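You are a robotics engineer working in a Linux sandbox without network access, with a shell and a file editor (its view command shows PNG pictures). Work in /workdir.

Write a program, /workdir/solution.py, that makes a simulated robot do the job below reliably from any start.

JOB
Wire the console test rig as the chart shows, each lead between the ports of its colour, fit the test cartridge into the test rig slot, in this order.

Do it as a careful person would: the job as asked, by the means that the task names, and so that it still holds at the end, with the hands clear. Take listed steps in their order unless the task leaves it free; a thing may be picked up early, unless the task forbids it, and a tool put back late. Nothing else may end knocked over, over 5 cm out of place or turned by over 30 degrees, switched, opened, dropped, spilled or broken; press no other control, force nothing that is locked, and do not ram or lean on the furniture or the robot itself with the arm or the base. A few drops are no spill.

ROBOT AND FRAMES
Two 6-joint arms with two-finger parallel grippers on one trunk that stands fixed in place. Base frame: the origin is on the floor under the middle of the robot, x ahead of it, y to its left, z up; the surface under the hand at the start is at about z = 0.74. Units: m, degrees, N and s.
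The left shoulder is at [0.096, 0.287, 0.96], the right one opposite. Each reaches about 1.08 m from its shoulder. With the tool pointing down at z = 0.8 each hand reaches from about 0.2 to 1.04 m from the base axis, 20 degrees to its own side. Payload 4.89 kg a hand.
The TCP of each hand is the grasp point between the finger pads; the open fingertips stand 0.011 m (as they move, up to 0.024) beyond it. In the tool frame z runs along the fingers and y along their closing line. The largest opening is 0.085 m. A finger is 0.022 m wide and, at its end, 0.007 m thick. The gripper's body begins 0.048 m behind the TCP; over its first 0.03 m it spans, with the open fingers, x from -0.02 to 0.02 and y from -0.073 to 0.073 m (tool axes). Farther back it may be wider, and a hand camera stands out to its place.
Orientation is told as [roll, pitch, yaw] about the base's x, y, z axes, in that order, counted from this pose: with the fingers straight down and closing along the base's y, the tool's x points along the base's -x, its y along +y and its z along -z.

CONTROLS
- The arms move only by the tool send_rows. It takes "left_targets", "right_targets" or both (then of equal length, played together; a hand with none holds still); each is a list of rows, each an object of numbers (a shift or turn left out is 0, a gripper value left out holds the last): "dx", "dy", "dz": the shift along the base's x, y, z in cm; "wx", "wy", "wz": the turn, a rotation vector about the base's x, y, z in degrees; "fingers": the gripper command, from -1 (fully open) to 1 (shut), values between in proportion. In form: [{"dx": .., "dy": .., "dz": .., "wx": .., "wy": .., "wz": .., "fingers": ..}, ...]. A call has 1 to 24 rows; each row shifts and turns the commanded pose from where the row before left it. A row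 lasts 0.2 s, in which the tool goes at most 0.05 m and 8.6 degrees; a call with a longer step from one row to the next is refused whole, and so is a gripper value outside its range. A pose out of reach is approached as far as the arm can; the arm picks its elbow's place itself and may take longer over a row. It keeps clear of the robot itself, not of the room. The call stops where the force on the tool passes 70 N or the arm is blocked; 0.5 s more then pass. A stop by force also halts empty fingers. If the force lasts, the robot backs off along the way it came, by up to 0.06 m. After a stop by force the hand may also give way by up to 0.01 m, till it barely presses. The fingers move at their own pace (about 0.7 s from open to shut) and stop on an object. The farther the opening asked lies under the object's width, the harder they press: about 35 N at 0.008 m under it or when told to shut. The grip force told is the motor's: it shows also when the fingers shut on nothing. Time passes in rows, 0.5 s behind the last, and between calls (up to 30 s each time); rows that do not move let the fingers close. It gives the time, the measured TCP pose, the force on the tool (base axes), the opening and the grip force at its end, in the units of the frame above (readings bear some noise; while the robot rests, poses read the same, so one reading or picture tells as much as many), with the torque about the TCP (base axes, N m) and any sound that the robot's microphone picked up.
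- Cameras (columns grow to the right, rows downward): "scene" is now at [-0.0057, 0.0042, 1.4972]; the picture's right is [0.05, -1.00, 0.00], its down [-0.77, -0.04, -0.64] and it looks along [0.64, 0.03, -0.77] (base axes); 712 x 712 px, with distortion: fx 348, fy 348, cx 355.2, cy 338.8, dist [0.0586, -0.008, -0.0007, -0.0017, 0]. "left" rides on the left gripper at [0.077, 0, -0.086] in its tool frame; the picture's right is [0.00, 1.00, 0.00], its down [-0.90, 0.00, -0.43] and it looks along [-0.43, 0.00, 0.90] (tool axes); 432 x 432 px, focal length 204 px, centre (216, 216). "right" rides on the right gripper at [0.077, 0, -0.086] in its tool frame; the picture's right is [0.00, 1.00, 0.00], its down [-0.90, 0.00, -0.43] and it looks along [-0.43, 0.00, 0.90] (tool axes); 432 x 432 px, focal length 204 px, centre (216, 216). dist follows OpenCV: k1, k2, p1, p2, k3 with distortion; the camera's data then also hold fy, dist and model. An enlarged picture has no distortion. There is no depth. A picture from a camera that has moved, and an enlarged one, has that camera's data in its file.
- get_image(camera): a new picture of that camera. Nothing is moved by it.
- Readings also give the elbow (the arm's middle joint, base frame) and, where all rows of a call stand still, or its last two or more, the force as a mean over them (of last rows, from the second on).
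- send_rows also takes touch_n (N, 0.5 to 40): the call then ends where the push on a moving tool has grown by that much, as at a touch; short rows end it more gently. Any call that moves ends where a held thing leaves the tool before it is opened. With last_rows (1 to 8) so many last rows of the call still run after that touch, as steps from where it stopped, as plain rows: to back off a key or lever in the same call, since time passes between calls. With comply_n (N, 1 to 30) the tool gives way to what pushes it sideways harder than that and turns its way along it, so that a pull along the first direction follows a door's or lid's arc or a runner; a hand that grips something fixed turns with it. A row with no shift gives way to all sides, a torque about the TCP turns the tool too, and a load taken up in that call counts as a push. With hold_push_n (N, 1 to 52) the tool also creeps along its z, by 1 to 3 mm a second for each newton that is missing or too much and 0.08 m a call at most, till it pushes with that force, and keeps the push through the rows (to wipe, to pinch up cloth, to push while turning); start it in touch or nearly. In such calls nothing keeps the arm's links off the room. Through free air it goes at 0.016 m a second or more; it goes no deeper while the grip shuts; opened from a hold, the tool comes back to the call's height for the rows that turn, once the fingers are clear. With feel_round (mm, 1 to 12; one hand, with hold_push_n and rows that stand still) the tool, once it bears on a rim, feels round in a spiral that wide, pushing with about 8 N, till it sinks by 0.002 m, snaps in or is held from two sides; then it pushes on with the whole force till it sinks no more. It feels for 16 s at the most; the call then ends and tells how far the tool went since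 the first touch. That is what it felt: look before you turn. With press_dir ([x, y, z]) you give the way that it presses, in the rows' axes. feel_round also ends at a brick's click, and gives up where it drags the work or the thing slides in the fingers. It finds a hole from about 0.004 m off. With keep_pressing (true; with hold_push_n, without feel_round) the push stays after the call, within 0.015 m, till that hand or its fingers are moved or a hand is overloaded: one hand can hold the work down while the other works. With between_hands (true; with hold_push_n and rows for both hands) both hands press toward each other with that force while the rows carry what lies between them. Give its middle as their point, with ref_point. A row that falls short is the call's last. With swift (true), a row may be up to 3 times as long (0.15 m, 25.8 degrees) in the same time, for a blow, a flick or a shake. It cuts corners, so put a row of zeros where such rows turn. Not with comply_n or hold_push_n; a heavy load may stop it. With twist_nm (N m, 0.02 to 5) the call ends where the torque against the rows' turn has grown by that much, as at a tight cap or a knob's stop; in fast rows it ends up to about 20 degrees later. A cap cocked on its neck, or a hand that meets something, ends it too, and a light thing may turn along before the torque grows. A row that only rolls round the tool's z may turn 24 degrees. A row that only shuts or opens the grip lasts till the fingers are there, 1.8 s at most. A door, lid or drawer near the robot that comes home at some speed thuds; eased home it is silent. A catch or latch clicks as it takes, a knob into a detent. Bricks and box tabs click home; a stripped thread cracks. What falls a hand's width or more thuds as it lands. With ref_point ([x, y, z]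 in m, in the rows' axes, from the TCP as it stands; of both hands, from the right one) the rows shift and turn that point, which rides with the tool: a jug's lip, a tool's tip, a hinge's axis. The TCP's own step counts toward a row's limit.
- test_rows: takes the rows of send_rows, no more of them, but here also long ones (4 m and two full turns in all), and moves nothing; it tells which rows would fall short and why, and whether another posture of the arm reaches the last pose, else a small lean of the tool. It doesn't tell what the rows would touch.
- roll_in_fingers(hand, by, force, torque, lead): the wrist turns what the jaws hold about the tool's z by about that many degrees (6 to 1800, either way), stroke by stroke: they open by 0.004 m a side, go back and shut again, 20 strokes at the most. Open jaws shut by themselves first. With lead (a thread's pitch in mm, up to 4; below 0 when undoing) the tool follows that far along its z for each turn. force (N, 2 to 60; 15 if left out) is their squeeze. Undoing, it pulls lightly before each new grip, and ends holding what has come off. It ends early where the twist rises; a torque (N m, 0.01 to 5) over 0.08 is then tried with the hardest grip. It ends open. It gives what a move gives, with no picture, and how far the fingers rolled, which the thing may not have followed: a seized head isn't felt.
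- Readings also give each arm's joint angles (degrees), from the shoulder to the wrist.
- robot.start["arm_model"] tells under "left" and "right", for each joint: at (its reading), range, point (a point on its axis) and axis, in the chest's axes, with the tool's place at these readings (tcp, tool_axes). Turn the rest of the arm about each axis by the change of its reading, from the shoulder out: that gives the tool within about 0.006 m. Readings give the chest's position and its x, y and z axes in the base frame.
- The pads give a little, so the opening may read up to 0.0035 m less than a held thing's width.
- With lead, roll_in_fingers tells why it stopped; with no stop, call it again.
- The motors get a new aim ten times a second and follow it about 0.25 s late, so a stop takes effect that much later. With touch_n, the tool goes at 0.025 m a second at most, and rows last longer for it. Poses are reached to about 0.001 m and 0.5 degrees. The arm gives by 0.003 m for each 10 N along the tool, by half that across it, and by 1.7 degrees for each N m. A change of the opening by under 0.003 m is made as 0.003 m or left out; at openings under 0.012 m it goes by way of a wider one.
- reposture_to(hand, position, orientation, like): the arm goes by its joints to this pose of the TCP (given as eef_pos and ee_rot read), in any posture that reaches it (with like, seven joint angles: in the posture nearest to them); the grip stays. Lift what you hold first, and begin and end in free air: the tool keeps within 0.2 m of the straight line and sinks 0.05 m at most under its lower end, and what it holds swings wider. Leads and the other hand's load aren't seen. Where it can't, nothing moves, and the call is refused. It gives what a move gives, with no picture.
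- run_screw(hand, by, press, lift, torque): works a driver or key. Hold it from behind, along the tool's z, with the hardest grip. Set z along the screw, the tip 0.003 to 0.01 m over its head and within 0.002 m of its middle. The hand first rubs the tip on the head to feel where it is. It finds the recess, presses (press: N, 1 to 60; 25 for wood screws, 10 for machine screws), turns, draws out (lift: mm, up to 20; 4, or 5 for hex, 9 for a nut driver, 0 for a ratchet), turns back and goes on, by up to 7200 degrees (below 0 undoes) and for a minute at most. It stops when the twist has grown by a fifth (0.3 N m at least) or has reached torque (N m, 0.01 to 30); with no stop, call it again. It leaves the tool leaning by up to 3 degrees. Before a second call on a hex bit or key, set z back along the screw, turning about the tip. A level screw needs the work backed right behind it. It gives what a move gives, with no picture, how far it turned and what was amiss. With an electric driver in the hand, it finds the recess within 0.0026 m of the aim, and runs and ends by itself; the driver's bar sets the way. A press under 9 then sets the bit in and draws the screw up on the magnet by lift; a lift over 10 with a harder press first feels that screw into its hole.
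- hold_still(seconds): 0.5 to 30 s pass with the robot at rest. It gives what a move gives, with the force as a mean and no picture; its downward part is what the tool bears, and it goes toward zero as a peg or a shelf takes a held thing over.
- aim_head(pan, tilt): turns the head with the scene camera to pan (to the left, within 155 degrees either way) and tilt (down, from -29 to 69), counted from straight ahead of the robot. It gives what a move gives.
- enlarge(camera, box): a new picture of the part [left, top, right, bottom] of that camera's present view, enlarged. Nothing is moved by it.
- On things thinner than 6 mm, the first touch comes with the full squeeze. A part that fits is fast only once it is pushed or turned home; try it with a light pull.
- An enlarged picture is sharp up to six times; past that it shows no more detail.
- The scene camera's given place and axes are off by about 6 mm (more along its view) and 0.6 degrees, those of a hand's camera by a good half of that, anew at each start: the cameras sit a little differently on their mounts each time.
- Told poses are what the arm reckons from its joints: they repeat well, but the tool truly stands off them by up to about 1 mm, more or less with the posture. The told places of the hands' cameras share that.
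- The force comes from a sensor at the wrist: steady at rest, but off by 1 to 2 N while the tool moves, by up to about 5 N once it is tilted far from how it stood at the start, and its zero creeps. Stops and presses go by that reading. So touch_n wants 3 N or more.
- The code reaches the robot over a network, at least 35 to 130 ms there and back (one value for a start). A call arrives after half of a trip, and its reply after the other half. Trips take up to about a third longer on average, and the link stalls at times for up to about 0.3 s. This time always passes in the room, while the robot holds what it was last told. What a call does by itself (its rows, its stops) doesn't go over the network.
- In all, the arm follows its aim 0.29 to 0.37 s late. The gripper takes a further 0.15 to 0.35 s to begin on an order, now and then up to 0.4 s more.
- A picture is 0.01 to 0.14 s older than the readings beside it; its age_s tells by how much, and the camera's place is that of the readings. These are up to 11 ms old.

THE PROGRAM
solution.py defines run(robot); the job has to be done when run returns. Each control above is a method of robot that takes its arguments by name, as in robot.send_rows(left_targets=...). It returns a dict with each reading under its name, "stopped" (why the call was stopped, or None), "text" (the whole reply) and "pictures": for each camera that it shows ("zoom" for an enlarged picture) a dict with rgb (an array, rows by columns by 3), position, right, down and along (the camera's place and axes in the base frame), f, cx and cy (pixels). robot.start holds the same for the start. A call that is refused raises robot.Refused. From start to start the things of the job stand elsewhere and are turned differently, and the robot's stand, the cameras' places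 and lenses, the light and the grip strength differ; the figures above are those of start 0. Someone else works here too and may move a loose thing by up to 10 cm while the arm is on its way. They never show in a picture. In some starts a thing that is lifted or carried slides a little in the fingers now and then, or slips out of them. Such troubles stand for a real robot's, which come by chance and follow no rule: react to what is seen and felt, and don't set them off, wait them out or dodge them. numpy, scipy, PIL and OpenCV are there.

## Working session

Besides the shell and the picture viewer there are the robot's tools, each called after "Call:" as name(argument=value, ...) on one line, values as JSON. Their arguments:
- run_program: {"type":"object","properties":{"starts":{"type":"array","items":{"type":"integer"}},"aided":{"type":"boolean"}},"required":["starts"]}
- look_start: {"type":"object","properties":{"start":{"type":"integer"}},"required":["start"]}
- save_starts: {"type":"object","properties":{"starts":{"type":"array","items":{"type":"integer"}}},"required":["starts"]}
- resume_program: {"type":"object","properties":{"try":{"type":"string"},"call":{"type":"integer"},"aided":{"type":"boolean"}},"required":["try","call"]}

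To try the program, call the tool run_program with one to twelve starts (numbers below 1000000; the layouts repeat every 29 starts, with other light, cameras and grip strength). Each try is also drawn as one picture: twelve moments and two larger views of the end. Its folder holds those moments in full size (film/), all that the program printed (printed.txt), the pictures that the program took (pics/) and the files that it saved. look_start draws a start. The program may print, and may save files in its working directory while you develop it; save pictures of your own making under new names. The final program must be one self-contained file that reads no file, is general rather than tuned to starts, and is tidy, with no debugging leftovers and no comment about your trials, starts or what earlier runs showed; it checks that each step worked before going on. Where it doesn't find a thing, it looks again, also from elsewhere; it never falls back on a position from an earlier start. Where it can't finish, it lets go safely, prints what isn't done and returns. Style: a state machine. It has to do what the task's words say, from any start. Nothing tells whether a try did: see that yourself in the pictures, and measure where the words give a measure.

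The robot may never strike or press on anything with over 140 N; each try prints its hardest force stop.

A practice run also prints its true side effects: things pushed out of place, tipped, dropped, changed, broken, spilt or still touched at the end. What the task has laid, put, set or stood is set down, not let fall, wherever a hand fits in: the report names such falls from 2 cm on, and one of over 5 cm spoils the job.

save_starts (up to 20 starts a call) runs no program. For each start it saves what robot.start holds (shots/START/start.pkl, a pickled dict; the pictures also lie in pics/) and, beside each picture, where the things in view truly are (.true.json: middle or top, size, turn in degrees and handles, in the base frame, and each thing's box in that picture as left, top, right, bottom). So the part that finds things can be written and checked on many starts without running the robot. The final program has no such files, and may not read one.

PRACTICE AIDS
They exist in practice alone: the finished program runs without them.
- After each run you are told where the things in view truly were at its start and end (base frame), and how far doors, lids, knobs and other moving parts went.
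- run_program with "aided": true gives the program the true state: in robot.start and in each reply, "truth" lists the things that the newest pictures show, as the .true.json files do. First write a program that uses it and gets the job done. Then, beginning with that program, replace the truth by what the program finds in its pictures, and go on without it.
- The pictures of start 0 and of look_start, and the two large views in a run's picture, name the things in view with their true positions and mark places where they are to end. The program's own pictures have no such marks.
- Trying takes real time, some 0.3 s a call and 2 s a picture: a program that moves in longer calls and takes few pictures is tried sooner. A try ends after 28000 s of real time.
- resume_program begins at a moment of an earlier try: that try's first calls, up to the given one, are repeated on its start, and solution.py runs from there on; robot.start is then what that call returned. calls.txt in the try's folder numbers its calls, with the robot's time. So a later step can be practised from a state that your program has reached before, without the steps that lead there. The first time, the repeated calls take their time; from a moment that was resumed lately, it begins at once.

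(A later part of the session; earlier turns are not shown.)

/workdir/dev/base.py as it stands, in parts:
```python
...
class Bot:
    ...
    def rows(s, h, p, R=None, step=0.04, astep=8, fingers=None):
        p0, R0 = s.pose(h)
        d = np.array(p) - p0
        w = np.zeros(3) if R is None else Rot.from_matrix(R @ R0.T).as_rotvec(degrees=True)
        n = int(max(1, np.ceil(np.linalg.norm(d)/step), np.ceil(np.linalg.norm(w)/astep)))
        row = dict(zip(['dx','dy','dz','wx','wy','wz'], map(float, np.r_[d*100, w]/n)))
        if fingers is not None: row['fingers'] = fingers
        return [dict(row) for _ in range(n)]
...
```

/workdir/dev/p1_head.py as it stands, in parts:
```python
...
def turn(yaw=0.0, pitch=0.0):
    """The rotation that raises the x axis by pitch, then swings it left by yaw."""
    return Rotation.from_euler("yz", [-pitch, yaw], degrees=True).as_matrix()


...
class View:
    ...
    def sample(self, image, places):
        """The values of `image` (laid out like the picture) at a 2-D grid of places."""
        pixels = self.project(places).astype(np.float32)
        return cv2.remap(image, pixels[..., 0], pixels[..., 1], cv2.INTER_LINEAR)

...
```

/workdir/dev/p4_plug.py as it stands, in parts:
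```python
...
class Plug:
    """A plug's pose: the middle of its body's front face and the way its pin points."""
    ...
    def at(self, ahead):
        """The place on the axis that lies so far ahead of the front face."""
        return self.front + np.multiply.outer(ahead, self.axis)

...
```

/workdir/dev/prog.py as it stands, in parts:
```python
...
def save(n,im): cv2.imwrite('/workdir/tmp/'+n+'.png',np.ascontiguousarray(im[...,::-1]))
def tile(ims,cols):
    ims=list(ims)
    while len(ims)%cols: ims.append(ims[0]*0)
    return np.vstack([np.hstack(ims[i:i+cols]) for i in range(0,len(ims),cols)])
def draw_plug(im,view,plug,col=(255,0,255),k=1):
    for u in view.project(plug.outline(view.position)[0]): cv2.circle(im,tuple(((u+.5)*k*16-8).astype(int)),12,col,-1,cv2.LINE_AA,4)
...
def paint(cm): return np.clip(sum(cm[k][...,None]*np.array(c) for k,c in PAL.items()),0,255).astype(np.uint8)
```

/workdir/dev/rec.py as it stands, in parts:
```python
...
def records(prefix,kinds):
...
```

Call:
run_program(starts=[0,1,2,3,4,5,6,7,8,9,10,11], aided=true)

```text
start 0: the program ran to its end; ended at 295 s after 176 calls; force stops 0; side effects: none; picture: runs/015_start0/film.png
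truly, at the start (base frame, m): patch lead middle [0.655, 0.533, 0.743]; power plug middle [0.749, 0.554, 0.746], turned -90.0 degrees; power plug middle [0.749, 0.512, 0.746], turned -90.0 degrees; patch lead middle [0.656, 0.601, 0.743]; phono plug middle [0.748, 0.622, 0.746], turned -90.0 degrees; phono plug middle [0.748, 0.58, 0.746], turned -90.0 degrees; patch lead middle [0.795, 0.581, 0.746]; phono plug middle [0.848, 0.573, 0.746], turned -125.0 degrees; phono plug middle [0.824, 0.539, 0.746], turned -125.0 degrees; patch lead middle [0.583, -0.475, 0.743]; phono plug middle [0.659, -0.417, 0.746], turned -65.0 degrees; phono plug middle [0.677, -0.455, 0.746], turned -65.0 degrees; patch lead middle [0.756, -0.552, 0.743]; monitor plug middle [0.84, -0.502, 0.746], turned -72.0 degrees; monitor plug middle [0.854, -0.542, 0.746], turned -72.0 degrees; test cartridge middle [0.818, 0.417, 0.785], turned -1.0 degrees
truly, at the end (base frame, m): patch lead middle [0.655, 0.533, 0.743]; power plug middle [0.749, 0.554, 0.746], turned -90.0 degrees; power plug middle [0.749, 0.512, 0.746], turned -90.0 degrees; patch lead middle [0.691, -0.004, 0.766]; phono plug middle [0.771, 0.081, 0.784], turned -90.0 degrees; phono plug middle [0.769, -0.092, 0.784], turned -91.0 degrees; patch lead middle [0.795, 0.581, 0.746]; phono plug middle [0.848, 0.573, 0.746], turned -125.0 degrees; phono plug middle [0.824, 0.539, 0.746], turned -125.0 degrees; patch lead middle [0.691, 0.041, 0.762]; phono plug middle [0.771, 0.125, 0.783], turned -89.0 degrees; phono plug middle [0.769, -0.047, 0.784], turned -91.0 degrees; patch lead middle [0.756, -0.552, 0.743]; monitor plug middle [0.84, -0.502, 0.746], turned -72.0 degrees; monitor plug middle [0.854, -0.542, 0.746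], turned -72.0 degrees; test cartridge middle [0.818, 0.417, 0.785], turned -1.0 degrees
Stopped, as the yellow lead could not be plugged in. Not done: the yellow lead, the black lead, the blue lead, the cartridge.
{'survey': 1, 'find_plug': 18, 'take_plug': 18, 'push_plug': 4}

start 1: the program ran to its end; ended at 627 s after 341 calls; force stops 0; side effects: none; picture: runs/015_start1/film.png
truly, at the start (base frame, m): patch lead middle [0.447, 0.495, 0.743]; power plug middle [0.543, 0.497, 0.746], turned -101.0 degrees; power plug middle [0.535, 0.456, 0.746], turned -101.0 degrees; patch lead middle [0.506, 0.551, 0.743]; phono plug middle [0.598, 0.572, 0.746], turned -90.0 degrees; phono plug middle [0.598, 0.53, 0.746], turned -90.0 degrees; patch lead middle [0.759, 0.477, 0.743]; phono plug middle [0.821, 0.549, 0.746], turned -54.0 degrees; phono plug middle [0.846, 0.516, 0.746], turned -54.0 degrees; patch lead middle [0.557, -0.486, 0.743]; phono plug middle [0.651, -0.506, 0.746], turned -114.0 degrees; phono plug middle [0.634, -0.544, 0.746], turned -114.0 degrees; patch lead middle [0.436, -0.583, 0.743]; monitor plug middle [0.53, -0.557, 0.746], turned -86.0 degrees; monitor plug middle [0.533, -0.599, 0.746], turned -86.0 degrees; test cartridge middle [0.627, 0.387, 0.785], turned -2.0 degrees
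truly, at the end (base frame, m): patch lead middle [0.491, 0.249, 0.762]; power plug middle [0.581, 0.293, 0.783], turned -92.0 degrees; power plug middle [0.578, 0.201, 0.784], turned -92.0 degrees; patch lead middle [0.496, -0.036, 0.765]; phono plug middle [0.569, -0.122, 0.784], turned 91.0 degrees; phono plug middle [0.574, 0.051, 0.784], turned -91.0 degrees; patch lead middle [0.493, 0.056, 0.77]; phono plug middle [0.576, 0.14, 0.784], turned -90.0 degrees; phono plug middle [0.572, -0.032, 0.784], turned -93.0 degrees; patch lead middle [0.493, 0.012, 0.763]; phono plug middle [0.575, 0.095, 0.784], turned -90.0 degrees; phono plug middle [0.57, -0.077, 0.784], turned -93.0 degrees; patch lead middle [0.483, -0.239, 0.762]; monitor plug middle [0.57, -0.176, 0.784], turned -92.0 degrees; monitor plug middle [0.567, -0.289, 0.784], turned -92.0 degrees; test cartridge middle [0.645, 0.124, 0.847], turned -92.0 degrees
Done: the rig is wired and the cartridge is fitted.
{'survey': 1, 'find_plug': 12, 'take_plug': 10, 'push_plug': 14, 'unplug': 2, 'find_cartridge': 1}

start 2: the program ran to its end; ended at 557 s after 320 calls; force stops 0; side effects: none; picture: runs/015_start2/film.png
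truly, at the start (base frame, m): patch lead middle [0.597, 0.512, 0.743]; power plug middle [0.688, 0.541, 0.746], turned -85.0 degrees; power plug middle [0.692, 0.499, 0.746], turned -85.0 degrees; patch lead middle [0.606, 0.604, 0.743]; phono plug middle [0.698, 0.628, 0.746], turned -88.0 degrees; phono plug middle [0.7, 0.586, 0.746], turned -88.0 degrees; patch lead middle [0.896, 0.516, 0.743]; phono plug middle [0.991, 0.516, 0.746], turned -103.0 degrees; phono plug middle [0.982, 0.475, 0.746], turned -103.0 degrees; patch lead middle [0.551, -0.465, 0.743]; phono plug middle [0.644, -0.442, 0.746], turned -88.0 degrees; phono plug middle [0.645, -0.483, 0.746], turned -88.0 degrees; patch lead middle [0.713, -0.468, 0.743]; monitor plug middle [0.807, -0.444, 0.746], turned -118.0 degrees; monitor plug middle [0.787, -0.481, 0.746], turned -118.0 degrees; test cartridge middle [0.733, 0.428, 0.785], turned 0.0 degrees
truly, at the end (base frame, m): patch lead middle [0.603, 0.293, 0.77]; power plug middle [0.689, 0.241, 0.784], turned -91.0 degrees; power plug middle [0.689, 0.333, 0.783], turned 87.0 degrees; patch lead middle [0.612, 0.001, 0.765]; phono plug middle [0.688, -0.082, 0.784], turned 91.0 degrees; phono plug middle [0.688, 0.09, 0.784], turned -89.0 degrees; patch lead middle [0.607, 0.094, 0.769]; phono plug middle [0.689, 0.18, 0.783], turned -89.0 degrees; phono plug middle [0.688, 0.008, 0.784], turned -92.0 degrees; patch lead middle [0.608, 0.05, 0.763]; phono plug middle [0.688, 0.135, 0.784], turned -88.0 degrees; phono plug middle [0.688, -0.037, 0.784], turned -92.0 degrees; patch lead middle [0.623, -0.186, 0.81]; monitor plug middle [0.69, -0.249, 0.784], turned 90.0 degrees; monitor plug middle [0.69, -0.136, 0.784], turned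 -91.0 degrees; test cartridge middle [0.757, 0.166, 0.847], turned -91.0 degrees
Done: the rig is wired and the cartridge is fitted.
{'survey': 1, 'find_plug': 12, 'take_plug': 10, 'push_plug': 12, 'unplug': 2, 'find_cartridge': 1}

start 3: the program ran to its end; ended at 621 s after 349 calls; force stops 0; side effects: none; picture: runs/015_start3/film.png
truly, at the start (base frame, m): patch lead middle [0.438, 0.438, 0.743]; power plug middle [0.534, 0.436, 0.746], turned -104.0 degrees; power plug middle [0.524, 0.395, 0.746], turned -104.0 degrees; patch lead middle [0.497, 0.507, 0.743]; phono plug middle [0.59, 0.526, 0.746], turned -92.0 degrees; phono plug middle [0.589, 0.484, 0.746], turned -92.0 degrees; patch lead middle [0.742, 0.358, 0.746]; phono plug middle [0.793, 0.338, 0.746], turned -79.0 degrees; phono plug middle [0.8, 0.297, 0.746], turned -79.0 degrees; patch lead middle [0.485, -0.556, 0.743]; phono plug middle [0.575, -0.524, 0.746], turned -83.0 degrees; phono plug middle [0.58, -0.566, 0.746], turned -83.0 degrees; patch lead middle [0.628, -0.609, 0.743]; monitor plug middle [0.704, -0.548, 0.746], turned -64.0 degrees; monitor plug middle [0.723, -0.586, 0.746], turned -64.0 degrees; test cartridge middle [0.641, 0.339, 0.785], turned 1.0 degrees
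truly, at the end (base frame, m): patch lead middle [0.513, 0.196, 0.762]; power plug middle [0.6, 0.243, 0.784], turned -89.0 degrees; power plug middle [0.602, 0.151, 0.783], turned -89.0 degrees; patch lead middle [0.531, -0.09, 0.769]; phono plug middle [0.609, -0.171, 0.784], turned 92.0 degrees; phono plug middle [0.606, 0.001, 0.784], turned -88.0 degrees; patch lead middle [0.53, 0.013, 0.766]; phono plug middle [0.604, 0.091, 0.784], turned -88.0 degrees; phono plug middle [0.607, -0.081, 0.784], turned -90.0 degrees; patch lead middle [0.527, -0.042, 0.763]; phono plug middle [0.605, 0.046, 0.784], turned -87.0 degrees; phono plug middle [0.608, -0.126, 0.784], turned -90.0 degrees; patch lead middle [0.526, -0.284, 0.763]; monitor plug middle [0.613, -0.225, 0.784], turned -89.0 degrees; monitor plug middle [0.616, -0.338, 0.784], turned -89.0 degrees; test cartridge middle [0.673, 0.078, 0.847], turned -88.0 degrees
Done: the rig is wired and the cartridge is fitted.
{'survey': 1, 'find_plug': 13, 'take_plug': 10, 'push_plug': 14, 'unplug': 3, 'find_cartridge': 1}

start 4: the program ran to its end; ended at 714 s after 431 calls; force stops 0; side effects: none; picture: runs/015_start4/film.png
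truly, at the start (base frame, m): patch lead middle [0.668, 0.413, 0.743]; power plug middle [0.761, 0.421, 0.746], turned -99.0 degrees; power plug middle [0.761, 0.394, 0.746], turned -90.0 degrees; patch lead middle [0.663, 0.501, 0.743]; phono plug middle [0.755, 0.523, 0.746], turned -90.0 degrees; phono plug middle [0.756, 0.481, 0.746], turned -90.0 degrees; patch lead middle [0.77, 0.467, 0.743]; phono plug middle [0.863, 0.489, 0.746], turned -89.0 degrees; phono plug middle [0.863, 0.447, 0.746], turned -89.0 degrees; patch lead middle [0.597, -0.584, 0.743]; phono plug middle [0.674, -0.528, 0.746], turned -67.0 degrees; phono plug middle [0.691, -0.567, 0.746], turned -67.0 degrees; patch lead middle [0.725, -0.596, 0.743]; monitor plug middle [0.826, -0.592, 0.746], turned -114.0 degrees; monitor plug middle [0.809, -0.63, 0.746], turned -114.0 degrees; test cartridge middle [0.778, 0.315, 0.785], turned 2.0 degrees
truly, at the end (base frame, m): patch lead middle [0.654, 0.175, 0.761]; power plug middle [0.739, 0.218, 0.784], turned -88.0 degrees; power plug middle [0.742, 0.126, 0.784], turned -88.0 degrees; patch lead middle [0.672, -0.113, 0.766]; phono plug middle [0.748, -0.024, 0.784], turned -87.0 degrees; phono plug middle [0.755, -0.196, 0.784], turned -89.0 degrees; patch lead middle [0.668, -0.024, 0.766]; phono plug middle [0.744, 0.066, 0.784], turned -86.0 degrees; phono plug middle [0.751, -0.106, 0.784], turned -89.0 degrees; patch lead middle [0.67, -0.068, 0.763]; phono plug middle [0.746, 0.021, 0.784], turned -86.0 degrees; phono plug middle [0.753, -0.151, 0.784], turned -88.0 degrees; patch lead middle [0.674, -0.321, 0.763]; monitor plug middle [0.759, -0.25, 0.784], turned -88.0 degrees; monitor plug middle [0.764, -0.363, 0.784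], turned -88.0 degrees; test cartridge middle [0.814, 0.054, 0.847], turned -88.0 degrees
Done: the rig is wired and the cartridge is fitted.
{'survey': 1, 'find_plug': 20, 'take_plug': 16, 'push_plug': 14, 'put_down': 6, 'unplug': 4, 'find_cartridge': 1}

start 5: the program ran to its end; ended at 780 s after 417 calls; force stops 0; side effects: none; picture: runs/015_start5/film.png
truly, at the start (base frame, m): patch lead middle [0.498, 0.421, 0.743]; power plug middle [0.566, 0.489, 0.746], turned -58.0 degrees; power plug middle [0.588, 0.453, 0.746], turned -58.0 degrees; patch lead middle [0.456, 0.551, 0.743]; phono plug middle [0.548, 0.572, 0.746], turned -90.0 degrees; phono plug middle [0.548, 0.53, 0.746], turned -90.0 degrees; patch lead middle [0.671, 0.418, 0.743]; phono plug middle [0.753, 0.437, 0.746], turned -71.0 degrees; phono plug middle [0.767, 0.398, 0.746], turned -71.0 degrees; patch lead middle [0.402, -0.518, 0.743]; phono plug middle [0.491, -0.484, 0.746], turned -82.0 degrees; phono plug middle [0.498, -0.529, 0.747], turned -83.0 degrees; patch lead middle [0.54, -0.535, 0.743]; monitor plug middle [0.636, -0.519, 0.746], turned -92.0 degrees; monitor plug middle [0.634, -0.561, 0.746], turned -92.0 degrees; test cartridge middle [0.587, 0.363, 0.785], turned 0.0 degrees
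truly, at the end (base frame, m): patch lead middle [0.498, 0.421, 0.743]; power plug middle [0.566, 0.489, 0.746], turned -58.0 degrees; power plug middle [0.588, 0.453, 0.746], turned -58.0 degrees; patch lead middle [0.467, -0.061, 0.775]; phono plug middle [0.542, -0.147, 0.784], turned 90.0 degrees; phono plug middle [0.542, 0.026, 0.783], turned -91.0 degrees; patch lead middle [0.454, -0.049, 0.773]; phono plug middle [0.542, -0.057, 0.784], turned 91.0 degrees; phono plug middle [0.483, 0.027, 0.747], turned 103.0 degrees; patch lead middle [0.464, -0.013, 0.76]; phono plug middle [0.542, 0.07, 0.783], turned -89.0 degrees; phono plug middle [0.542, -0.102, 0.784], turned -91.0 degrees; patch lead middle [0.539, -0.535, 0.743]; monitor plug middle [0.636, -0.519, 0.746], turned -92.0 degrees; monitor plug middle [0.634, -0.561, 0.746], turned -92.0 degrees; test cartridge middle [0.587, 0.363, 0.785], turned 0.0 degrees
Stopped, as the yellow lead could not be plugged in. Not done: the yellow lead, the black lead, the blue lead, the cartridge.
{'survey': 1, 'find_plug': 19, 'take_plug': 18, 'push_plug': 10, 'put_down': 13, 'unplug': 1}

start 6: the program ran to its end; ended at 574 s after 331 calls; force stops 0; side effects: none; picture: runs/015_start6/film.png
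truly, at the start (base frame, m): patch lead middle [0.49, 0.317, 0.743]; power plug middle [0.56, 0.382, 0.746], turned -60.0 degrees; power plug middle [0.581, 0.346, 0.746], turned -60.0 degrees; patch lead middle [0.415, 0.434, 0.743]; phono plug middle [0.504, 0.466, 0.746], turned -83.0 degrees; phono plug middle [0.509, 0.425, 0.746], turned -83.0 degrees; patch lead middle [0.78, 0.326, 0.743]; phono plug middle [0.874, 0.34, 0.746], turned -94.0 degrees; phono plug middle [0.871, 0.299, 0.746], turned -94.0 degrees; patch lead middle [0.557, -0.647, 0.743]; phono plug middle [0.633, -0.642, 0.746], turned -71.0 degrees; phono plug middle [0.647, -0.681, 0.746], turned -71.0 degrees; patch lead middle [0.413, -0.657, 0.742]; monitor plug middle [0.51, -0.652, 0.746], turned -99.0 degrees; monitor plug middle [0.504, -0.694, 0.746], turned -99.0 degrees; test cartridge middle [0.647, 0.269, 0.785], turned -3.0 degrees
truly, at the end (base frame, m): patch lead middle [0.509, 0.135, 0.763]; power plug middle [0.6, 0.176, 0.783], turned -93.0 degrees; power plug middle [0.595, 0.085, 0.784], turned -93.0 degrees; patch lead middle [0.505, -0.151, 0.768]; phono plug middle [0.579, -0.238, 0.784], turned 87.0 degrees; phono plug middle [0.587, -0.065, 0.784], turned -92.0 degrees; patch lead middle [0.506, -0.058, 0.77]; phono plug middle [0.592, 0.024, 0.784], turned -91.0 degrees; phono plug middle [0.583, -0.148, 0.784], turned -94.0 degrees; patch lead middle [0.509, -0.093, 0.765]; phono plug middle [0.59, -0.021, 0.784], turned -91.0 degrees; phono plug middle [0.581, -0.193, 0.784], turned -93.0 degrees; patch lead middle [0.49, -0.356, 0.762]; monitor plug middle [0.579, -0.292, 0.784], turned -93.0 degrees; monitor plug middle [0.573, -0.405, 0.784], turned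 -93.0 degrees; test cartridge middle [0.66, 0.006, 0.847], turned -93.0 degrees
Done: the rig is wired and the cartridge is fitted.
{'survey': 1, 'find_plug': 12, 'take_plug': 10, 'push_plug': 13, 'unplug': 2, 'find_cartridge': 1}

start 7: the program ran to its end; ended at 490 s after 281 calls; force stops 0; side effects: none; picture: runs/015_start7/film.png
truly, at the start (base frame, m): patch lead middle [0.563, 0.428, 0.743]; power plug middle [0.658, 0.441, 0.746], turned -95.0 degrees; power plug middle [0.654, 0.399, 0.746], turned -95.0 degrees; patch lead middle [0.556, 0.501, 0.743]; phono plug middle [0.648, 0.522, 0.746], turned -90.0 degrees; phono plug middle [0.648, 0.48, 0.746], turned -90.0 degrees; patch lead middle [0.796, 0.46, 0.743]; phono plug middle [0.886, 0.489, 0.746], turned -85.0 degrees; phono plug middle [0.89, 0.447, 0.746], turned -85.0 degrees; patch lead middle [0.542, -0.559, 0.745]; phono plug middle [0.635, -0.538, 0.746], turned -88.0 degrees; phono plug middle [0.636, -0.571, 0.746], turned -90.0 degrees; patch lead middle [0.615, -0.58, 0.743]; monitor plug middle [0.713, -0.573, 0.746], turned -98.0 degrees; monitor plug middle [0.706, -0.614, 0.746], turned -97.0 degrees; test cartridge middle [0.711, 0.318, 0.785], turned -1.0 degrees
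truly, at the end (base frame, m): patch lead middle [0.576, 0.179, 0.762]; power plug middle [0.665, 0.223, 0.784], turned -91.0 degrees; power plug middle [0.663, 0.132, 0.783], turned -91.0 degrees; patch lead middle [0.579, -0.107, 0.771]; phono plug middle [0.656, -0.191, 0.784], turned 88.0 degrees; phono plug middle [0.66, -0.019, 0.784], turned -91.0 degrees; patch lead middle [0.578, -0.013, 0.772]; phono plug middle [0.662, 0.071, 0.784], turned -90.0 degrees; phono plug middle [0.658, -0.101, 0.784], turned -92.0 degrees; patch lead middle [0.579, -0.057, 0.763]; phono plug middle [0.661, 0.026, 0.784], turned -90.0 degrees; phono plug middle [0.657, -0.146, 0.784], turned -92.0 degrees; patch lead middle [0.567, -0.299, 0.763]; monitor plug middle [0.657, -0.245, 0.784], turned -91.0 degrees; monitor plug middle [0.655, -0.358, 0.784], turned -91.0 degrees; test cartridge middle [0.73, 0.055, 0.847], turned -91.0 degrees
Done: the rig is wired and the cartridge is fitted.
{'survey': 1, 'find_plug': 10, 'take_plug': 10, 'push_plug': 10, 'find_cartridge': 1}

start 8: the program ran to its end; ended at 708 s after 415 calls; force stops 0; side effects: none; picture: runs/015_start8/film.png
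truly, at the start (base frame, m): patch lead middle [0.562, 0.526, 0.743]; power plug middle [0.653, 0.556, 0.746], turned -85.0 degrees; power plug middle [0.657, 0.514, 0.746], turned -85.0 degrees; patch lead middle [0.459, 0.616, 0.742]; phono plug middle [0.554, 0.621, 0.746], turned -100.0 degrees; phono plug middle [0.547, 0.579, 0.746], turned -100.0 degrees; patch lead middle [0.779, 0.518, 0.743]; phono plug middle [0.859, 0.568, 0.746], turned -71.0 degrees; phono plug middle [0.874, 0.529, 0.746], turned -70.0 degrees; patch lead middle [0.686, -0.512, 0.743]; phono plug middle [0.779, -0.49, 0.746], turned -89.0 degrees; phono plug middle [0.779, -0.532, 0.746], turned -89.0 degrees; patch lead middle [0.615, -0.485, 0.745]; monitor plug middle [0.712, -0.471, 0.746], turned -94.0 degrees; monitor plug middle [0.709, -0.513, 0.746], turned -96.0 degrees; test cartridge middle [0.717, 0.424, 0.785], turned -8.0 degrees
truly, at the end (base frame, m): patch lead middle [0.566, 0.303, 0.762]; power plug middle [0.661, 0.336, 0.783], turned -98.0 degrees; power plug middle [0.648, 0.245, 0.784], turned -99.0 degrees; patch lead middle [0.537, 0.018, 0.77]; phono plug middle [0.602, -0.075, 0.784], turned 82.0 degrees; phono plug middle [0.626, 0.096, 0.784], turned -98.0 degrees; patch lead middle [0.546, 0.112, 0.771]; phono plug middle [0.639, 0.185, 0.784], turned -98.0 degrees; phono plug middle [0.614, 0.015, 0.784], turned -99.0 degrees; patch lead middle [0.542, 0.067, 0.763]; phono plug middle [0.632, 0.14, 0.784], turned -96.0 degrees; phono plug middle [0.608, -0.03, 0.784], turned -99.0 degrees; patch lead middle [0.501, -0.168, 0.762]; monitor plug middle [0.596, -0.129, 0.784], turned -98.0 degrees; monitor plug middle [0.58, -0.24, 0.784], turned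 -98.0 degrees; test cartridge middle [0.705, 0.161, 0.847], turned -98.0 degrees
Done: the rig is wired and the cartridge is fitted.
{'survey': 1, 'find_plug': 15, 'take_plug': 11, 'push_plug': 14, 'put_down': 1, 'unplug': 4, 'find_cartridge': 1}

start 9: the program ran to its end; ended at 950 s after 492 calls; force stops 0; side effects: none; picture: runs/015_start9/film.png
truly, at the start (base frame, m): patch lead middle [0.518, 0.452, 0.745]; power plug middle [0.608, 0.483, 0.746], turned -86.0 degrees; power plug middle [0.611, 0.441, 0.746], turned -86.0 degrees; patch lead middle [0.444, 0.469, 0.743]; phono plug middle [0.539, 0.475, 0.746], turned -99.0 degrees; phono plug middle [0.533, 0.434, 0.746], turned -99.0 degrees; patch lead middle [0.791, 0.382, 0.743]; phono plug middle [0.873, 0.411, 0.746], turned -69.0 degrees; phono plug middle [0.888, 0.372, 0.746], turned -69.0 degrees; patch lead middle [0.527, -0.549, 0.743]; phono plug middle [0.622, -0.538, 0.746], turned -96.0 degrees; phono plug middle [0.617, -0.58, 0.746], turned -97.0 degrees; patch lead middle [0.587, -0.578, 0.744]; monitor plug middle [0.685, -0.586, 0.746], turned -108.0 degrees; monitor plug middle [0.672, -0.626, 0.746], turned -107.0 degrees; test cartridge middle [0.663, 0.334, 0.785], turned -6.0 degrees
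truly, at the end (base frame, m): patch lead middle [0.519, 0.202, 0.763]; power plug middle [0.611, 0.244, 0.784], turned -96.0 degrees; power plug middle [0.601, 0.153, 0.783], turned -97.0 degrees; patch lead middle [0.5, -0.079, 0.768]; phono plug middle [0.567, -0.168, 0.784], turned 84.0 degrees; phono plug middle [0.585, 0.003, 0.784], turned -95.0 degrees; patch lead middle [0.489, 0.025, 0.759]; phono plug middle [0.496, 0.174, 0.749], turned 8.0 degrees; phono plug middle [0.576, -0.079, 0.783], turned -97.0 degrees; patch lead middle [0.502, -0.029, 0.763]; phono plug middle [0.59, 0.048, 0.784], turned -95.0 degrees; phono plug middle [0.571, -0.123, 0.784], turned -97.0 degrees; patch lead middle [0.469, -0.269, 0.763]; monitor plug middle [0.563, -0.223, 0.784], turned -96.0 degrees; monitor plug middle [0.552, -0.335, 0.784], turned -96.0 degrees; test cartridge middle [0.664, 0.334, 0.785], turned -6.0 degrees
Stopped, as the yellow lead could not be plugged in. Not done: the yellow lead, the cartridge.
{'survey': 1, 'find_plug': 25, 'take_plug': 9, 'push_plug': 22, 'unplug': 13}

start 10: the program ran to its end; ended at 492 s after 299 calls; force stops 0; side effects: none; picture: runs/015_start10/film.png
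truly, at the start (base frame, m): patch lead middle [0.603, 0.562, 0.743]; power plug middle [0.694, 0.596, 0.746], turned -87.0 degrees; power plug middle [0.696, 0.554, 0.746], turned -87.0 degrees; patch lead middle [0.45, 0.624, 0.743]; phono plug middle [0.545, 0.62, 0.746], turned -105.0 degrees; phono plug middle [0.534, 0.579, 0.746], turned -105.0 degrees; patch lead middle [0.759, 0.451, 0.751]; phono plug middle [0.84, 0.499, 0.746], turned -72.0 degrees; phono plug middle [0.853, 0.459, 0.746], turned -72.0 degrees; patch lead middle [0.489, -0.434, 0.743]; phono plug middle [0.583, -0.418, 0.746], turned -93.0 degrees; phono plug middle [0.581, -0.46, 0.746], turned -93.0 degrees; patch lead middle [0.579, -0.505, 0.743]; monitor plug middle [0.676, -0.492, 0.746], turned -95.0 degrees; monitor plug middle [0.672, -0.534, 0.746], turned -95.0 degrees; test cartridge middle [0.659, 0.431, 0.785], turned -4.0 degrees
truly, at the end (base frame, m): patch lead middle [0.517, 0.298, 0.762]; power plug middle [0.609, 0.34, 0.784], turned -94.0 degrees; power plug middle [0.602, 0.248, 0.784], turned -94.0 degrees; patch lead middle [0.506, 0.015, 0.772]; phono plug middle [0.577, -0.074, 0.784], turned 85.0 degrees; phono plug middle [0.59, 0.098, 0.784], turned -94.0 degrees; patch lead middle [0.508, 0.108, 0.779]; phono plug middle [0.597, 0.188, 0.784], turned -93.0 degrees; phono plug middle [0.584, 0.016, 0.784], turned -96.0 degrees; patch lead middle [0.509, 0.06, 0.768]; phono plug middle [0.581, -0.029, 0.783], turned 87.0 degrees; phono plug middle [0.594, 0.143, 0.784], turned -93.0 degrees; patch lead middle [0.483, -0.177, 0.763]; monitor plug middle [0.576, -0.128, 0.784], turned -94.0 degrees; monitor plug middle [0.567, -0.241, 0.784], turned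 -94.0 degrees; test cartridge middle [0.665, 0.168, 0.847], turned -94.0 degrees
Done: the rig is wired and the cartridge is fitted.
{'survey': 1, 'find_plug': 10, 'take_plug': 10, 'push_plug': 12, 'find_cartridge': 1}

start 11: the program ran to its end; ended at 465 s after 280 calls; force stops 0; side effects: none; picture: runs/015_start11/film.png
truly, at the start (base frame, m): patch lead middle [0.478, 0.557, 0.745]; power plug middle [0.559, 0.62, 0.746], turned -62.0 degrees; power plug middle [0.574, 0.555, 0.746], turned -75.0 degrees; patch lead middle [0.545, 0.613, 0.743]; phono plug middle [0.638, 0.629, 0.746], turned -94.0 degrees; phono plug middle [0.637, 0.587, 0.746], turned -91.0 degrees; patch lead middle [0.771, 0.462, 0.747]; phono plug middle [0.821, 0.459, 0.746], turned -60.0 degrees; phono plug middle [0.842, 0.423, 0.746], turned -60.0 degrees; patch lead middle [0.454, -0.459, 0.743]; phono plug middle [0.541, -0.419, 0.746], turned -75.0 degrees; phono plug middle [0.548, -0.459, 0.746], turned -80.0 degrees; patch lead middle [0.465, -0.523, 0.743]; monitor plug middle [0.561, -0.511, 0.746], turned -94.0 degrees; monitor plug middle [0.559, -0.552, 0.746], turned -95.0 degrees; test cartridge middle [0.666, 0.445, 0.785], turned -4.0 degrees
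truly, at the end (base frame, m): patch lead middle [0.525, 0.312, 0.764]; power plug middle [0.616, 0.353, 0.783], turned -94.0 degrees; power plug middle [0.611, 0.261, 0.784], turned -111.0 degrees; patch lead middle [0.518, 0.027, 0.772]; phono plug middle [0.59, -0.061, 0.784], turned 87.0 degrees; phono plug middle [0.601, 0.112, 0.784], turned -93.0 degrees; patch lead middle [0.527, 0.13, 0.77]; phono plug middle [0.607, 0.201, 0.784], turned -93.0 degrees; phono plug middle [0.596, 0.029, 0.784], turned -94.0 degrees; patch lead middle [0.519, 0.075, 0.763]; phono plug middle [0.604, 0.156, 0.784], turned -92.0 degrees; phono plug middle [0.593, -0.016, 0.784], turned -95.0 degrees; patch lead middle [0.497, -0.166, 0.763]; monitor plug middle [0.589, -0.115, 0.784], turned -93.0 degrees; monitor plug middle [0.582, -0.228, 0.784], turned -94.0 degrees; test cartridge middle [0.675, 0.182, 0.847], turned -94.0 degrees
Done: the rig is wired and the cartridge is fitted.
{'survey': 1, 'find_plug': 10, 'take_plug': 10, 'push_plug': 10, 'find_cartridge': 1}
```

```bash
cd /workdir
cat > dev/sum2.py <<'E'
import sys,glob,re
fs=sorted(glob.glob(f'runs/{sys.argv[1]}_start*/log.txt'),key=lambda f:int(re.search(r'start(\d+)',f)[1]))
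if sys.argv[2:]: fs=[f for f in fs if re.search(r'start(\d+)',f)[1] in sys.argv[2:]]
for f in fs:
    row=''; print('---',f.split('/')[1]); rows=[]; last=None
    for l in open(f):
        w=l.split()
        if len(w)<3 or not w[0].isdigit(): rows.append(l.rstrip()); continue
        k=w[2]
        if k=='==':
            if w[3] in('find_plug','unplug','find_cartridge','check_wiring') and not (w[3]=='unplug' and 'F' in row and 'ok' not in row):
                if row: rows.append(row)
                row=f'{w[0]:>3} {w[4][:3] if len(w)>5 else "---"}'
            if w[3] in('unplug','put_down','recover','survey','stand_cartridge','give_up'): row+=' '+w[3].upper()
        elif k=='found':
            ps=re.findall(r'\((\S+),(\S+),\S+ y(\S+) p\S+ s(\S+)\) room (\d+)',l)
            row+=' F'+('0' if not ps else f'{len(ps)}' if len(ps)>1 else f'({float(ps[0][0])*1000:.0f},{float(ps[0][1])*1000:.0f},y{ps[0][2]},r{ps[0][4]})')+('' if w[-1]=='None' else '^'+w[-1][:3])
        elif k=='close':
            m=re.search(r'\) (\S+) (\S+)',l)
            if float(m[1])<.2 or float(m[2])<.5: row+=f' CLOSE{m[1]}/{m[2]}'
        elif k=='gripped':
            m=re.search(r' w (\S+)',l)
            if not .0115<float(m[1])<.0135: row+=f' W{m[1]}'
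        elif k=='inhand':
            m=re.search(r'\) (\S+) (\S+) err\[(.*?)\].*dpitch (\S+)',l); t=re.search(r'port (\S+) (\S+)',l)
            e=[round(float(x),1) for x in m[3].split()] if m else None
            row+=f' >{float(t[1])*1000:.0f}{"L" if float(t[2])>0 else "R"}'+(f'[{e[0]},{e[2]},p{m[4]}]' if m and (abs(float(m[4]))>2.5 or abs(e[2])>1.5 or abs(e[0]-1)>2.5) else '')+(f'q{m[1]}/{m[2]}' if m and (float(m[1])<.2 or float(m[2])<.3) else '')
        elif k=='port' and w[3]=='None': row+=' NOPORT'
        elif k in('pushed','cpush','cfeel'): row+=' ok' if 'snap' in l else ' MISS'+re.search(r'\[.*?\]',l)[0].replace(' ','_').replace('__','_')
        elif k=='heard' and w[3]!='snap': row+=' '+w[3]
        elif k=='STOP' and 'sank' not in l: row+=' STOP:'+l.split('hand):')[1][:40].strip()
        elif k=='MOVE': row+=' MOVE'
        elif k=='slot' and w[3]=='None': row+=' NOSLOT'
    rows.append(row)
    print(' | '.join(re.sub(r'^ *\d+ ','',r) if r.endswith('ok') and not re.search('MISS|UNPL|PUT|STOP|F0|MOVE',r) else r for r in rows if r.strip()!='SURVEY'))
E
python3 dev/sum2.py 015
```

```text
--- 015_start0
--- F2 >102R ok | whi F(-73,-138,y-71,r30) >-72L ok | red F2 >56R ok | red F(-117,-163,y-79,r30) >-117L ok | 119 yel F2 CLOSE0.0/0.46 | 123 yel F2 CLOSE0.0/0.44 | 127 yel F2 CLOSE0.0/0.46 | 131 yel F2 CLOSE0.0/0.48 | 135 yel F2 CLOSE0.0/0.48 | 139 yel F2 CLOSE0.0/0.48 | 143 yel F2 CLOSE0.0/0.46 | 147 yel F2 CLOSE0.0/0.46 | 151 yel F2 CLOSE0.0/0.46 | 155 yel F2 CLOSE0.0/0.46 | 159 yel F2 CLOSE0.0/0.46 | 163 yel F2 CLOSE0.0/0.5 | 167 yel MOVE F2 CLOSE0.0/0.5 | 171 yel F2 MOVE CLOSE0.0/0.5 GIVE_UP
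--- 015_start1
--- F2 >102R ok | whi F(-93,-139,y-76,r30) >-72L ok | red F2 >56R ok | red F(-113,-102,y-83,r30) >-117L ok | yel F2 >-27L ok | yel F(-46,195,y59,r30) >147R ok | bla F2 >207L ok | bla F(-123,433,y80,r30) >298R ok | blu F2 >-171R ok | 226 blu F(7,-465,y-77,r30) UNPLUG pop >-171R[1.2,0.5,p-3.6] MISS[-5.7_-0.4_-1._] >-171R[0.9,0.7,p-3.7] ok | 256 blu F(-13,-448,y-63,r30) UNPLUG pop >-171R[1.3,-0.1,p-3.0] MISS[-4.6_-0.7_-1.4] >-171R ok | blu F(-97,-433,y-75,r30) >-284L ok | 306 --- | 314 --- MISS[_0.0002_-0.0004_-0.0011] ok
--- 015_start2
--- F2 >102R ok | whi F(-58,-135,y-66,r30) >-72L ok | red F2 >56R ok |  99 red F(-21,-110,y-37,r30) UNPLUG pop >56R ok | red F(-94,-100,y-72,r30) >-117L ok | yel F2 >-27L ok | yel F(-50,196,y61,r30) >147R ok | bla F2 >207L ok | bla F(-114,399,y85,r30) >298R ok | blu F2 >-171R ok | 246 blu F(-141,-400,y-161,r30) UNPLUG pop >-171R ok | blu F(-109,-380,y-37,r30) >-284L ok | 286 --- | 295 --- MOVE ok
--- 015_start3
--- F2 >102R ok | whi F(-57,-137,y-66,r30) >-72L ok | red F2 >56R[0.5,-1.8,p0.7] ok | red F(-82,-110,y-63,r30) >-117L ok | yel F2 >-27L ok | 141 yel F(-83,194,y123,r30) UNPLUG pop >-27L ok | 161 yel F(-84,194,y121,r30) UNPLUG pop >-27L ok | yel F(-91,191,y123,r30) >147R ok | bla F2 >207L[2.0,-1.7,p0.1] ok | 223 bla F(-24,431,y53,r30) UNPLUG pop >207L ok | bla F(-115,440,y77,r30) >298R[1.5,-1.7,p-0.2] ok | blu F2 >-171R ok | 286 blu F(-74,-403,y-69,r30) >-284L MISS[-2.8_0.2_0.1] >-284L ok | 316 --- | --- ok
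--- 015_start4
--- F2 >102R ok | whi F(-71,-135,y-70,r30) >-72L ok | red F2 >56R ok | red F(-56,-168,y-64,r30) >-117L ok | yel F2 >-27L ok | yel F(-48,195,y61,r30) >147R ok | 163 bla F2 W0.0 PUT_DOWN | 173 bla F2^yel W0.0 PUT_DOWN | 183 bla F2^yel W0.0 PUT_DOWN | 193 bla F2 W0.0 PUT_DOWN | 203 bla F2 W0.0 PUT_DOWN | 213 bla F2 W0.0 PUT_DOWN | bla F2 W0.0115 >207L ok | 245 bla F0 F(65,454,y33,r30) UNPLUG pop >207L ok | 274 bla F(-28,461,y62,r30) UNPLUG pop >207L ok | 294 bla F(-37,464,y65,r30) UNPLUG pop >207L ok | 314 bla F(-31,462,y63,r30) UNPLUG pop >207L ok | bla F(-98,452,y75,r30) >298R ok | blu F2 >-171R ok | blu F(-108,-411,y-93,r30) >-284L ok | 397 --- | 406 --- MOVE ok
--- 015_start5
--- F2 >102R ok | whi F(-78,-136,y-72,r30) >-72L ok | red F2 >56R ok |  99 red F(-22,-82,y-27,r10) UNPLUG pop >56R ok | red F(-59,-128,y-58,r30) >-117L ok | 139 yel F2 >-27L[-9.1,-8.6,p-30.1]q0.0/0.96 PUT_DOWN | 156 yel F(-72,48,y-39,r30) >-27L[5.1,-1.8,p-5.8] MISS[_2.3_0.9_-2.4] >-27L[5.0,-1.7,p-5.0] MISS[-0.9_0.9_-2.8] >-27L[5.5,-2.2,p-5.1] MISS[-0.8_1.3_-2.8] PUT_DOWN | 201 yel F2 >-27L[-9.1,-8.0,p-30.0]q0.0/0.83 PUT_DOWN | 218 yel F2 >-27L[-8.5,-8.2,p-30.1]q0.0/0.9 PUT_DOWN | 235 yel F(-82,52,y-43,r10) >-27L[-4.2,-14.8,p-30.2]q0.0/0.81 PUT_DOWN | 252 yel F(-67,55,y-12,r10) >-27L[-10.7,-7.9,p-31.1]q0.0/0.94 PUT_DOWN | 269 yel F2 >-27L[-9.1,-8.2,p-30.7]q0.0/0.85 PUT_DOWN | 286 yel F2 >-27L[-9.7,-8.1,p-31.1]q0.0/0.88 PUT_DOWN | 303 yel F2 >-27L[-9.4,-8.7,p-29.5]q0.1/0.79 PUT_DOWN | 320 yel F(-94,35,y-64,r16) >-27L[-10.6,-7.6,p-32.0]q0.0/0.94 PUT_DOWN | 337 yel F2 >-27L[-8.6,-8.3,p-27.9]q0.0/0.71 PUT_DOWN | 354 yel F(-69,59,y-34,r10) >-27L[4.9,-2.5,p-5.1] MISS[_3.5_1._-1.3] >-27L[6.3,-3.0,p-3.7] ok | 386 yel F(-116,115,y42,r30) >147R[-12.0,-8.8,p-29.8]q0.0/0.88 PUT_DOWN | 401 yel F(-63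,58,y16,r19) >147R[-10.8,-8.6,p-29.2]q0.0/0.94 PUT_DOWN GIVE_UP
--- 015_start6
--- F2 >102R ok | whi F(-59,-77,y-33,r30) >-72L ok | red F2 >56R ok | red F(-125,-144,y-88,r30) >-117L ok | yel F2 >-27L ok | yel F(-51,201,y62,r30) >147R ok | bla F2 >207L ok | bla F(-105,441,y77,r30) >298R ok | blu F2 >-171R ok | 226 blu F(18,-465,y-78,r30) UNPLUG pop thud >-171R[0.5,0.4,p-3.4] MISS[-7.1_0.1_-0.8] >-171R[1.0,-0.1,p-3.7] ok | 256 blu F(-25,-444,y-58,r30) UNPLUG pop >-171R ok | blu F(-86,-447,y-73,r30) >-284L ok | 296 --- | 304 --- MISS[_0.0008_-0.0001_-0.__] ok
--- 015_start7
--- F2 >102R ok | whi F(-127,-121,y-81,r30) >-72L ok | red F2 >56R ok |  99 red F(-48,-168,y-60,r30) >-117L MOVE ok | yel F2 >-27L ok | yel F(-52,202,y63,r30) >147R ok | bla F2 >207L ok | bla F(-118,434,y79,r30) >298Rq0.8/0.29 ok | blu F2 >-171R ok | blu F(-75,-399,y-68,r30) >-284L ok | 247 --- | 255 --- MOVE ok
--- 015_start8
--- F2 >102R ok | whi F(-60,-135,y-67,r30) >-72L ok | red F2 >56R[3.2,-3.0,p1.5] ok |  99 red F(-38,-153,y-54,r30) >-117L[2.3,-3.9,p0.7] MOVE ok | yel F2 >-27L[-0.2,-2.0,p0.3] ok | 142 yel F(-54,204,y63,r30) >147R[4.7,-4.4,p2.4] MOVE ok | bla F2 >207L[-0.1,-2.8,p-0.3] ok | bla F(-119,437,y79,r30) >298R[2.8,-3.4,p-1.2] ok | blu F2 >-171R ok | 228 blu F0 F0 UNPLUG pop >-171R[2.7,-1.6,p0.2] ok | 257 blu F0 F0 UNPLUG pop >-171R ok | 286 blu F0 F0 UNPLUG pop thud >-171R ok | 315 blu F0 F0 UNPLUG pop >-171R PUT_DOWN | blu F(-81,-262,y46,r30) >-171R ok | blu F(-117,-374,y-69,r30) >-284L ok | 381 --- | 390 --- MOVE ok
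--- 015_start9
 34 --- F2^blu | blu F2 >-171R ok | blu F(-76,-401,y-68,r30) >-284L ok | whi F2 >102R ok | whi F(-59,-138,y-67,r30) >-72L ok | 120 red F2^bla | 123 bla F3^red | red F2^bla >56R ok | red F(-65,-160,y-66,r30) >-117L ok | bla F3 >207L ok | bla F(-140,414,y85,r30) >298R ok | yel F2 >-27L ok | 231 yel F(-126,223,y98,r9) UNPLUG pop >-27L ok | 251 yel F(-124,225,y96,r9) UNPLUG pop >-27L ok | 271 yel F(-127,232,y99,r10) UNPLUG pop >-27L ok | 291 yel F(-124,225,y97,r10) UNPLUG pop >-27L ok | 311 yel F(-123,227,y97,r9) UNPLUG pop >-27L ok | 331 yel F(-123,228,y97,r10) UNPLUG pop >-27L ok | 351 yel F(-123,223,y96,r10) UNPLUG pop >-27L ok | 371 yel F(-121,231,y96,r10) UNPLUG pop >-27L ok | 391 yel F(-123,224,y96,r10) UNPLUG pop >-27L ok | 411 yel F(-122,232,y97,r10) UNPLUG pop >-27L ok | 431 yel F(-122,224,y96,r10) UNPLUG pop >-27L ok | 451 yel F(-122,232,y97,r10) UNPLUG pop >-27L ok | 471 yel F(-122,232,y96,r11) UNPLUG pop >-27L ok GIVE_UP
--- 015_start10
--- F2 >102R ok | whi F(-109,-83,y-81,r30) >-72L ok | red F2 >56R ok | red F(-58,-149,y-61,r30) >-117L ok | yel F2 >-27L ok | yel F(-63,187,y64,r30) >147R ok | bla F2 >207L ok | 183 bla F(-102,435,y71,r30) >298R MISS[-2.1_-0.2_-1._] >298R ok | 213 blu F2 >-171R MISS[-0.6_-0.7_-0.7] >-171R ok | blu F(-111,-385,y-74,r30) >-284L ok | 266 --- | --- ok
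--- 015_start11
--- F2 >102R ok | whi F(-52,-134,y-64,r30) >-72L ok | red F2 >56R ok | red F(-93,-128,y-74,r30) >-117L ok | yel F2 >-27L ok | yel F(-98,190,y134,r30) >147R ok | bla F(-49,490,y-38,r30) >207L[7.7,-1.0,p-1.2] ok | bla F(-126,420,y73,r30) >298R ok | blu F2 >-171R ok | blu F(-55,-402,y-64,r30) >-284L ok | 246 --- | 255 --- MOVE ok
```

```bash
cd /workdir; cat > dev/t5.py <<'E'
from rec import *
R=records('015',('close','inhand'))
pickle.dump([{k:(v if k!='view' else (v.file,)) for k,v in r.items()} for r in R][:0],open('/tmp/x.pkl','wb'))
sel=[r for r in R if r['run']=='015_start0' and r['colour']=='yellow'][:1]+[r for r in R if r['run']=='015_start5' and r['colour']=='yellow' and r['kind']=='inhand'][:2]+[r for r in R if r['run']=='015_start4' and r['colour']=='black' and r['kind']=='close'][:1]
ims=[]
for r in sel:
    v=r['view']; im=v.rgb.copy(); draw_plug(im,v,Plug(*r['guess'])); ims.append(im)
for r in sel: ims.append(paint(r['view'].colours))
save('a',cv2.resize(tile(ims,4),None,fx=.85,fy=.85,interpolation=cv2.INTER_AREA))
E
cd dev; python3 t5.py; grep -A12 -m1 'take_plug black' ../runs/015_start4/log.txt | cut -c1-220
```

```text
165 277.8 == take_plug black left
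167 280.0 close (0.028,0.488,0.7474 y-16 p4.2 s1.03) 1.0 0.98 err[ 0.5 -0.4  1. ] dyaw 0.2 dpitch 4.2 (true 0)
169 282.6 settle [-0.2 -0.2  0.6] [ 0.1 -0.  -0. ]
171 285.7 gripped err[ 0.5 -0.4  1. ] dyaw 0.2 dpitch 4.2 (true 0) room 12 off [ 0.1  1.3 11. ] w 0.0 hold [-14.5   0.   31.7] 5.0
171 285.7 == put_down black left
173 288.6 == choose_lead black left
173 288.6 == find_plug black left
175 290.4 found ['(0.029,0.488,0.7460 y-16 p0.0 s0.99) room 10', '(0.030,0.474,0.7460 y-2 p0.0 s0.97) room 9'] yellow
175 290.4 == take_plug black left
177 292.6 close (0.028,0.488,0.7475 y-16 p4.3 s0.99) 1.0 1.0 err[-0.4 -0.5  1. ] dyaw -0.6 dpitch 4.3 (true 0)
179 295.2 settle [-0.3  0.6  0.2] [-0.1 -0.1 -0.2]
181 298.2 gripped err[-0.4 -0.5  1. ] dyaw -0.6 dpitch 4.3 (true 0) room 12 off [ 0.8 -0.1 11.5] w 0.0 hold [-13.3   0.   32.1] 5.1
181 298.2 == put_down black left
```

View /workdir/tmp/a.png

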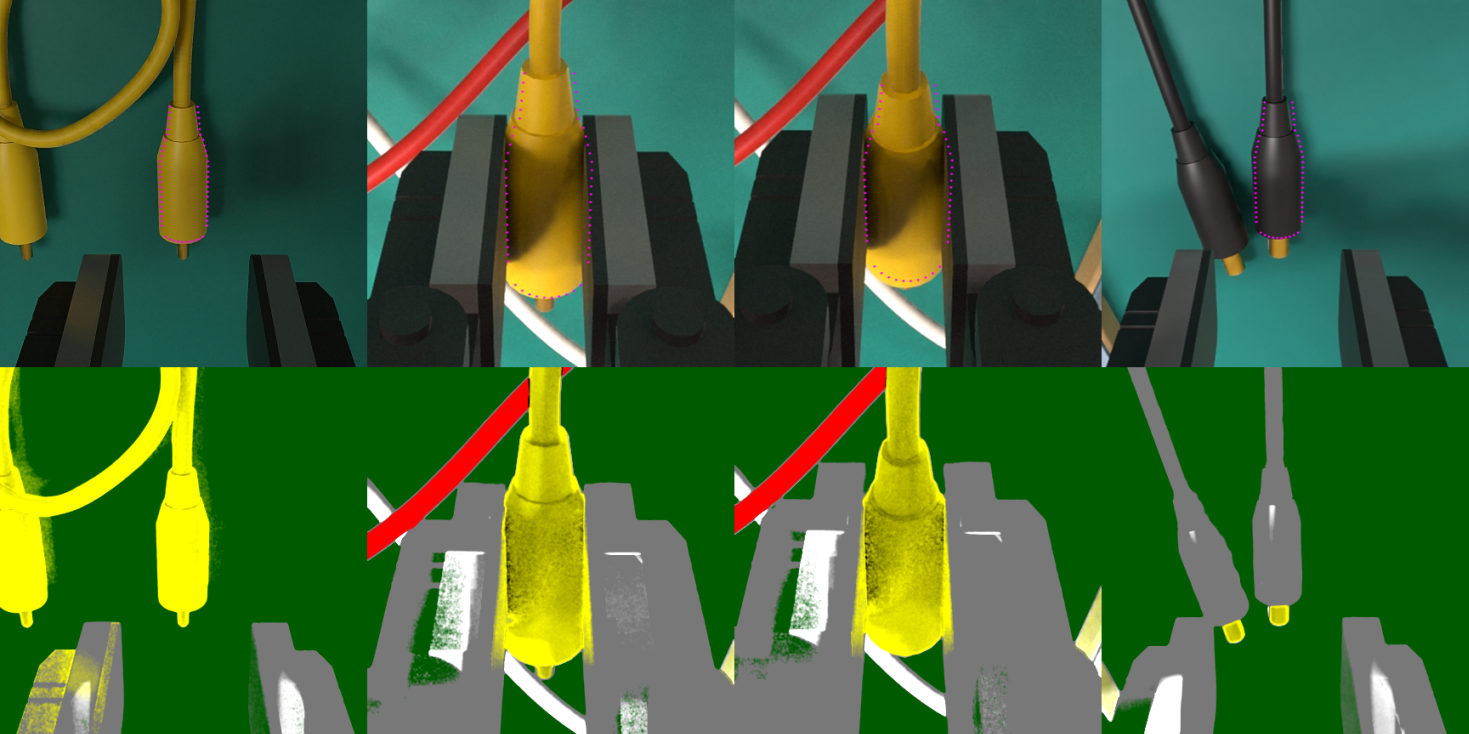

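```bash
cd /workdir; cat > dev/t5.py <<'E'
from rec import *
R=records('015',('close','inhand'))+records('011',('close','inhand'))
im=np.zeros((700,900,3),np.uint8)+30
def put(gb,col):
    x=((gb[:,0]+0.8)*650).astype(int); y=((0.5-gb[:,1])*650).astype(int); k=(x>=0)&(x<900)&(y>=0)&(y<700); im[y[k],x[k]]=col
rng=np.random.default_rng(0)
COL=dict(white=(255,255,255),black=(140,140,140),red=(255,60,60),yellow=(255,255,0),blue=(80,140,255))
L=[]
for r in R:
    v=r['view']; a=cv2.GaussianBlur(v.rgb.astype(np.float32),(0,0),.7); red,g,b=a.transpose(2,0,1); t=red+g+b+10
    gb=np.dstack([(g-red)/t,(b-g)/t]); p=Plug(*r['guess'])
    P=p.at(-rng.uniform(.003,.024,60))+np.outer(rng.uniform(-.0035,.0035,60),turn(p.yaw)[:,1])
    L.append((v.sample(gb,P[None])[0],COL[r['colour']]))
    if r['kind']=='close':
        P=p.at(-rng.uniform(-.003,.04,300))+np.outer(rng.uniform(.008,.02,300)*rng.choice([-1,1],300),turn(p.yaw)[:,1]); put(v.sample(gb,P[None])[0],(0,200,80))
for a,c in L: put(a,c)
for t in np.arange(-.8,.6,.1):
    x=int((t+.8)*650); cv2.line(im,(x,0),(x,700),(70,70,70) if abs(t)>1e-6 else (150,150,150)); cv2.putText(im,f'{t:.1f}',(x+2,695),0,.4,(255,255,255))
for t in np.arange(-.5,.51,.1):
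    y=int((.5-t)*650); cv2.line(im,(0,y),(900,y),(70,70,70) if abs(t)>1e-6 else (150,150,150)); cv2.putText(im,f'{t:.1f}',(2,y+12),0,.4,(255,255,255))
save('a',im)
E
cd dev; python3 t5.py
```

```text
(no output)
```

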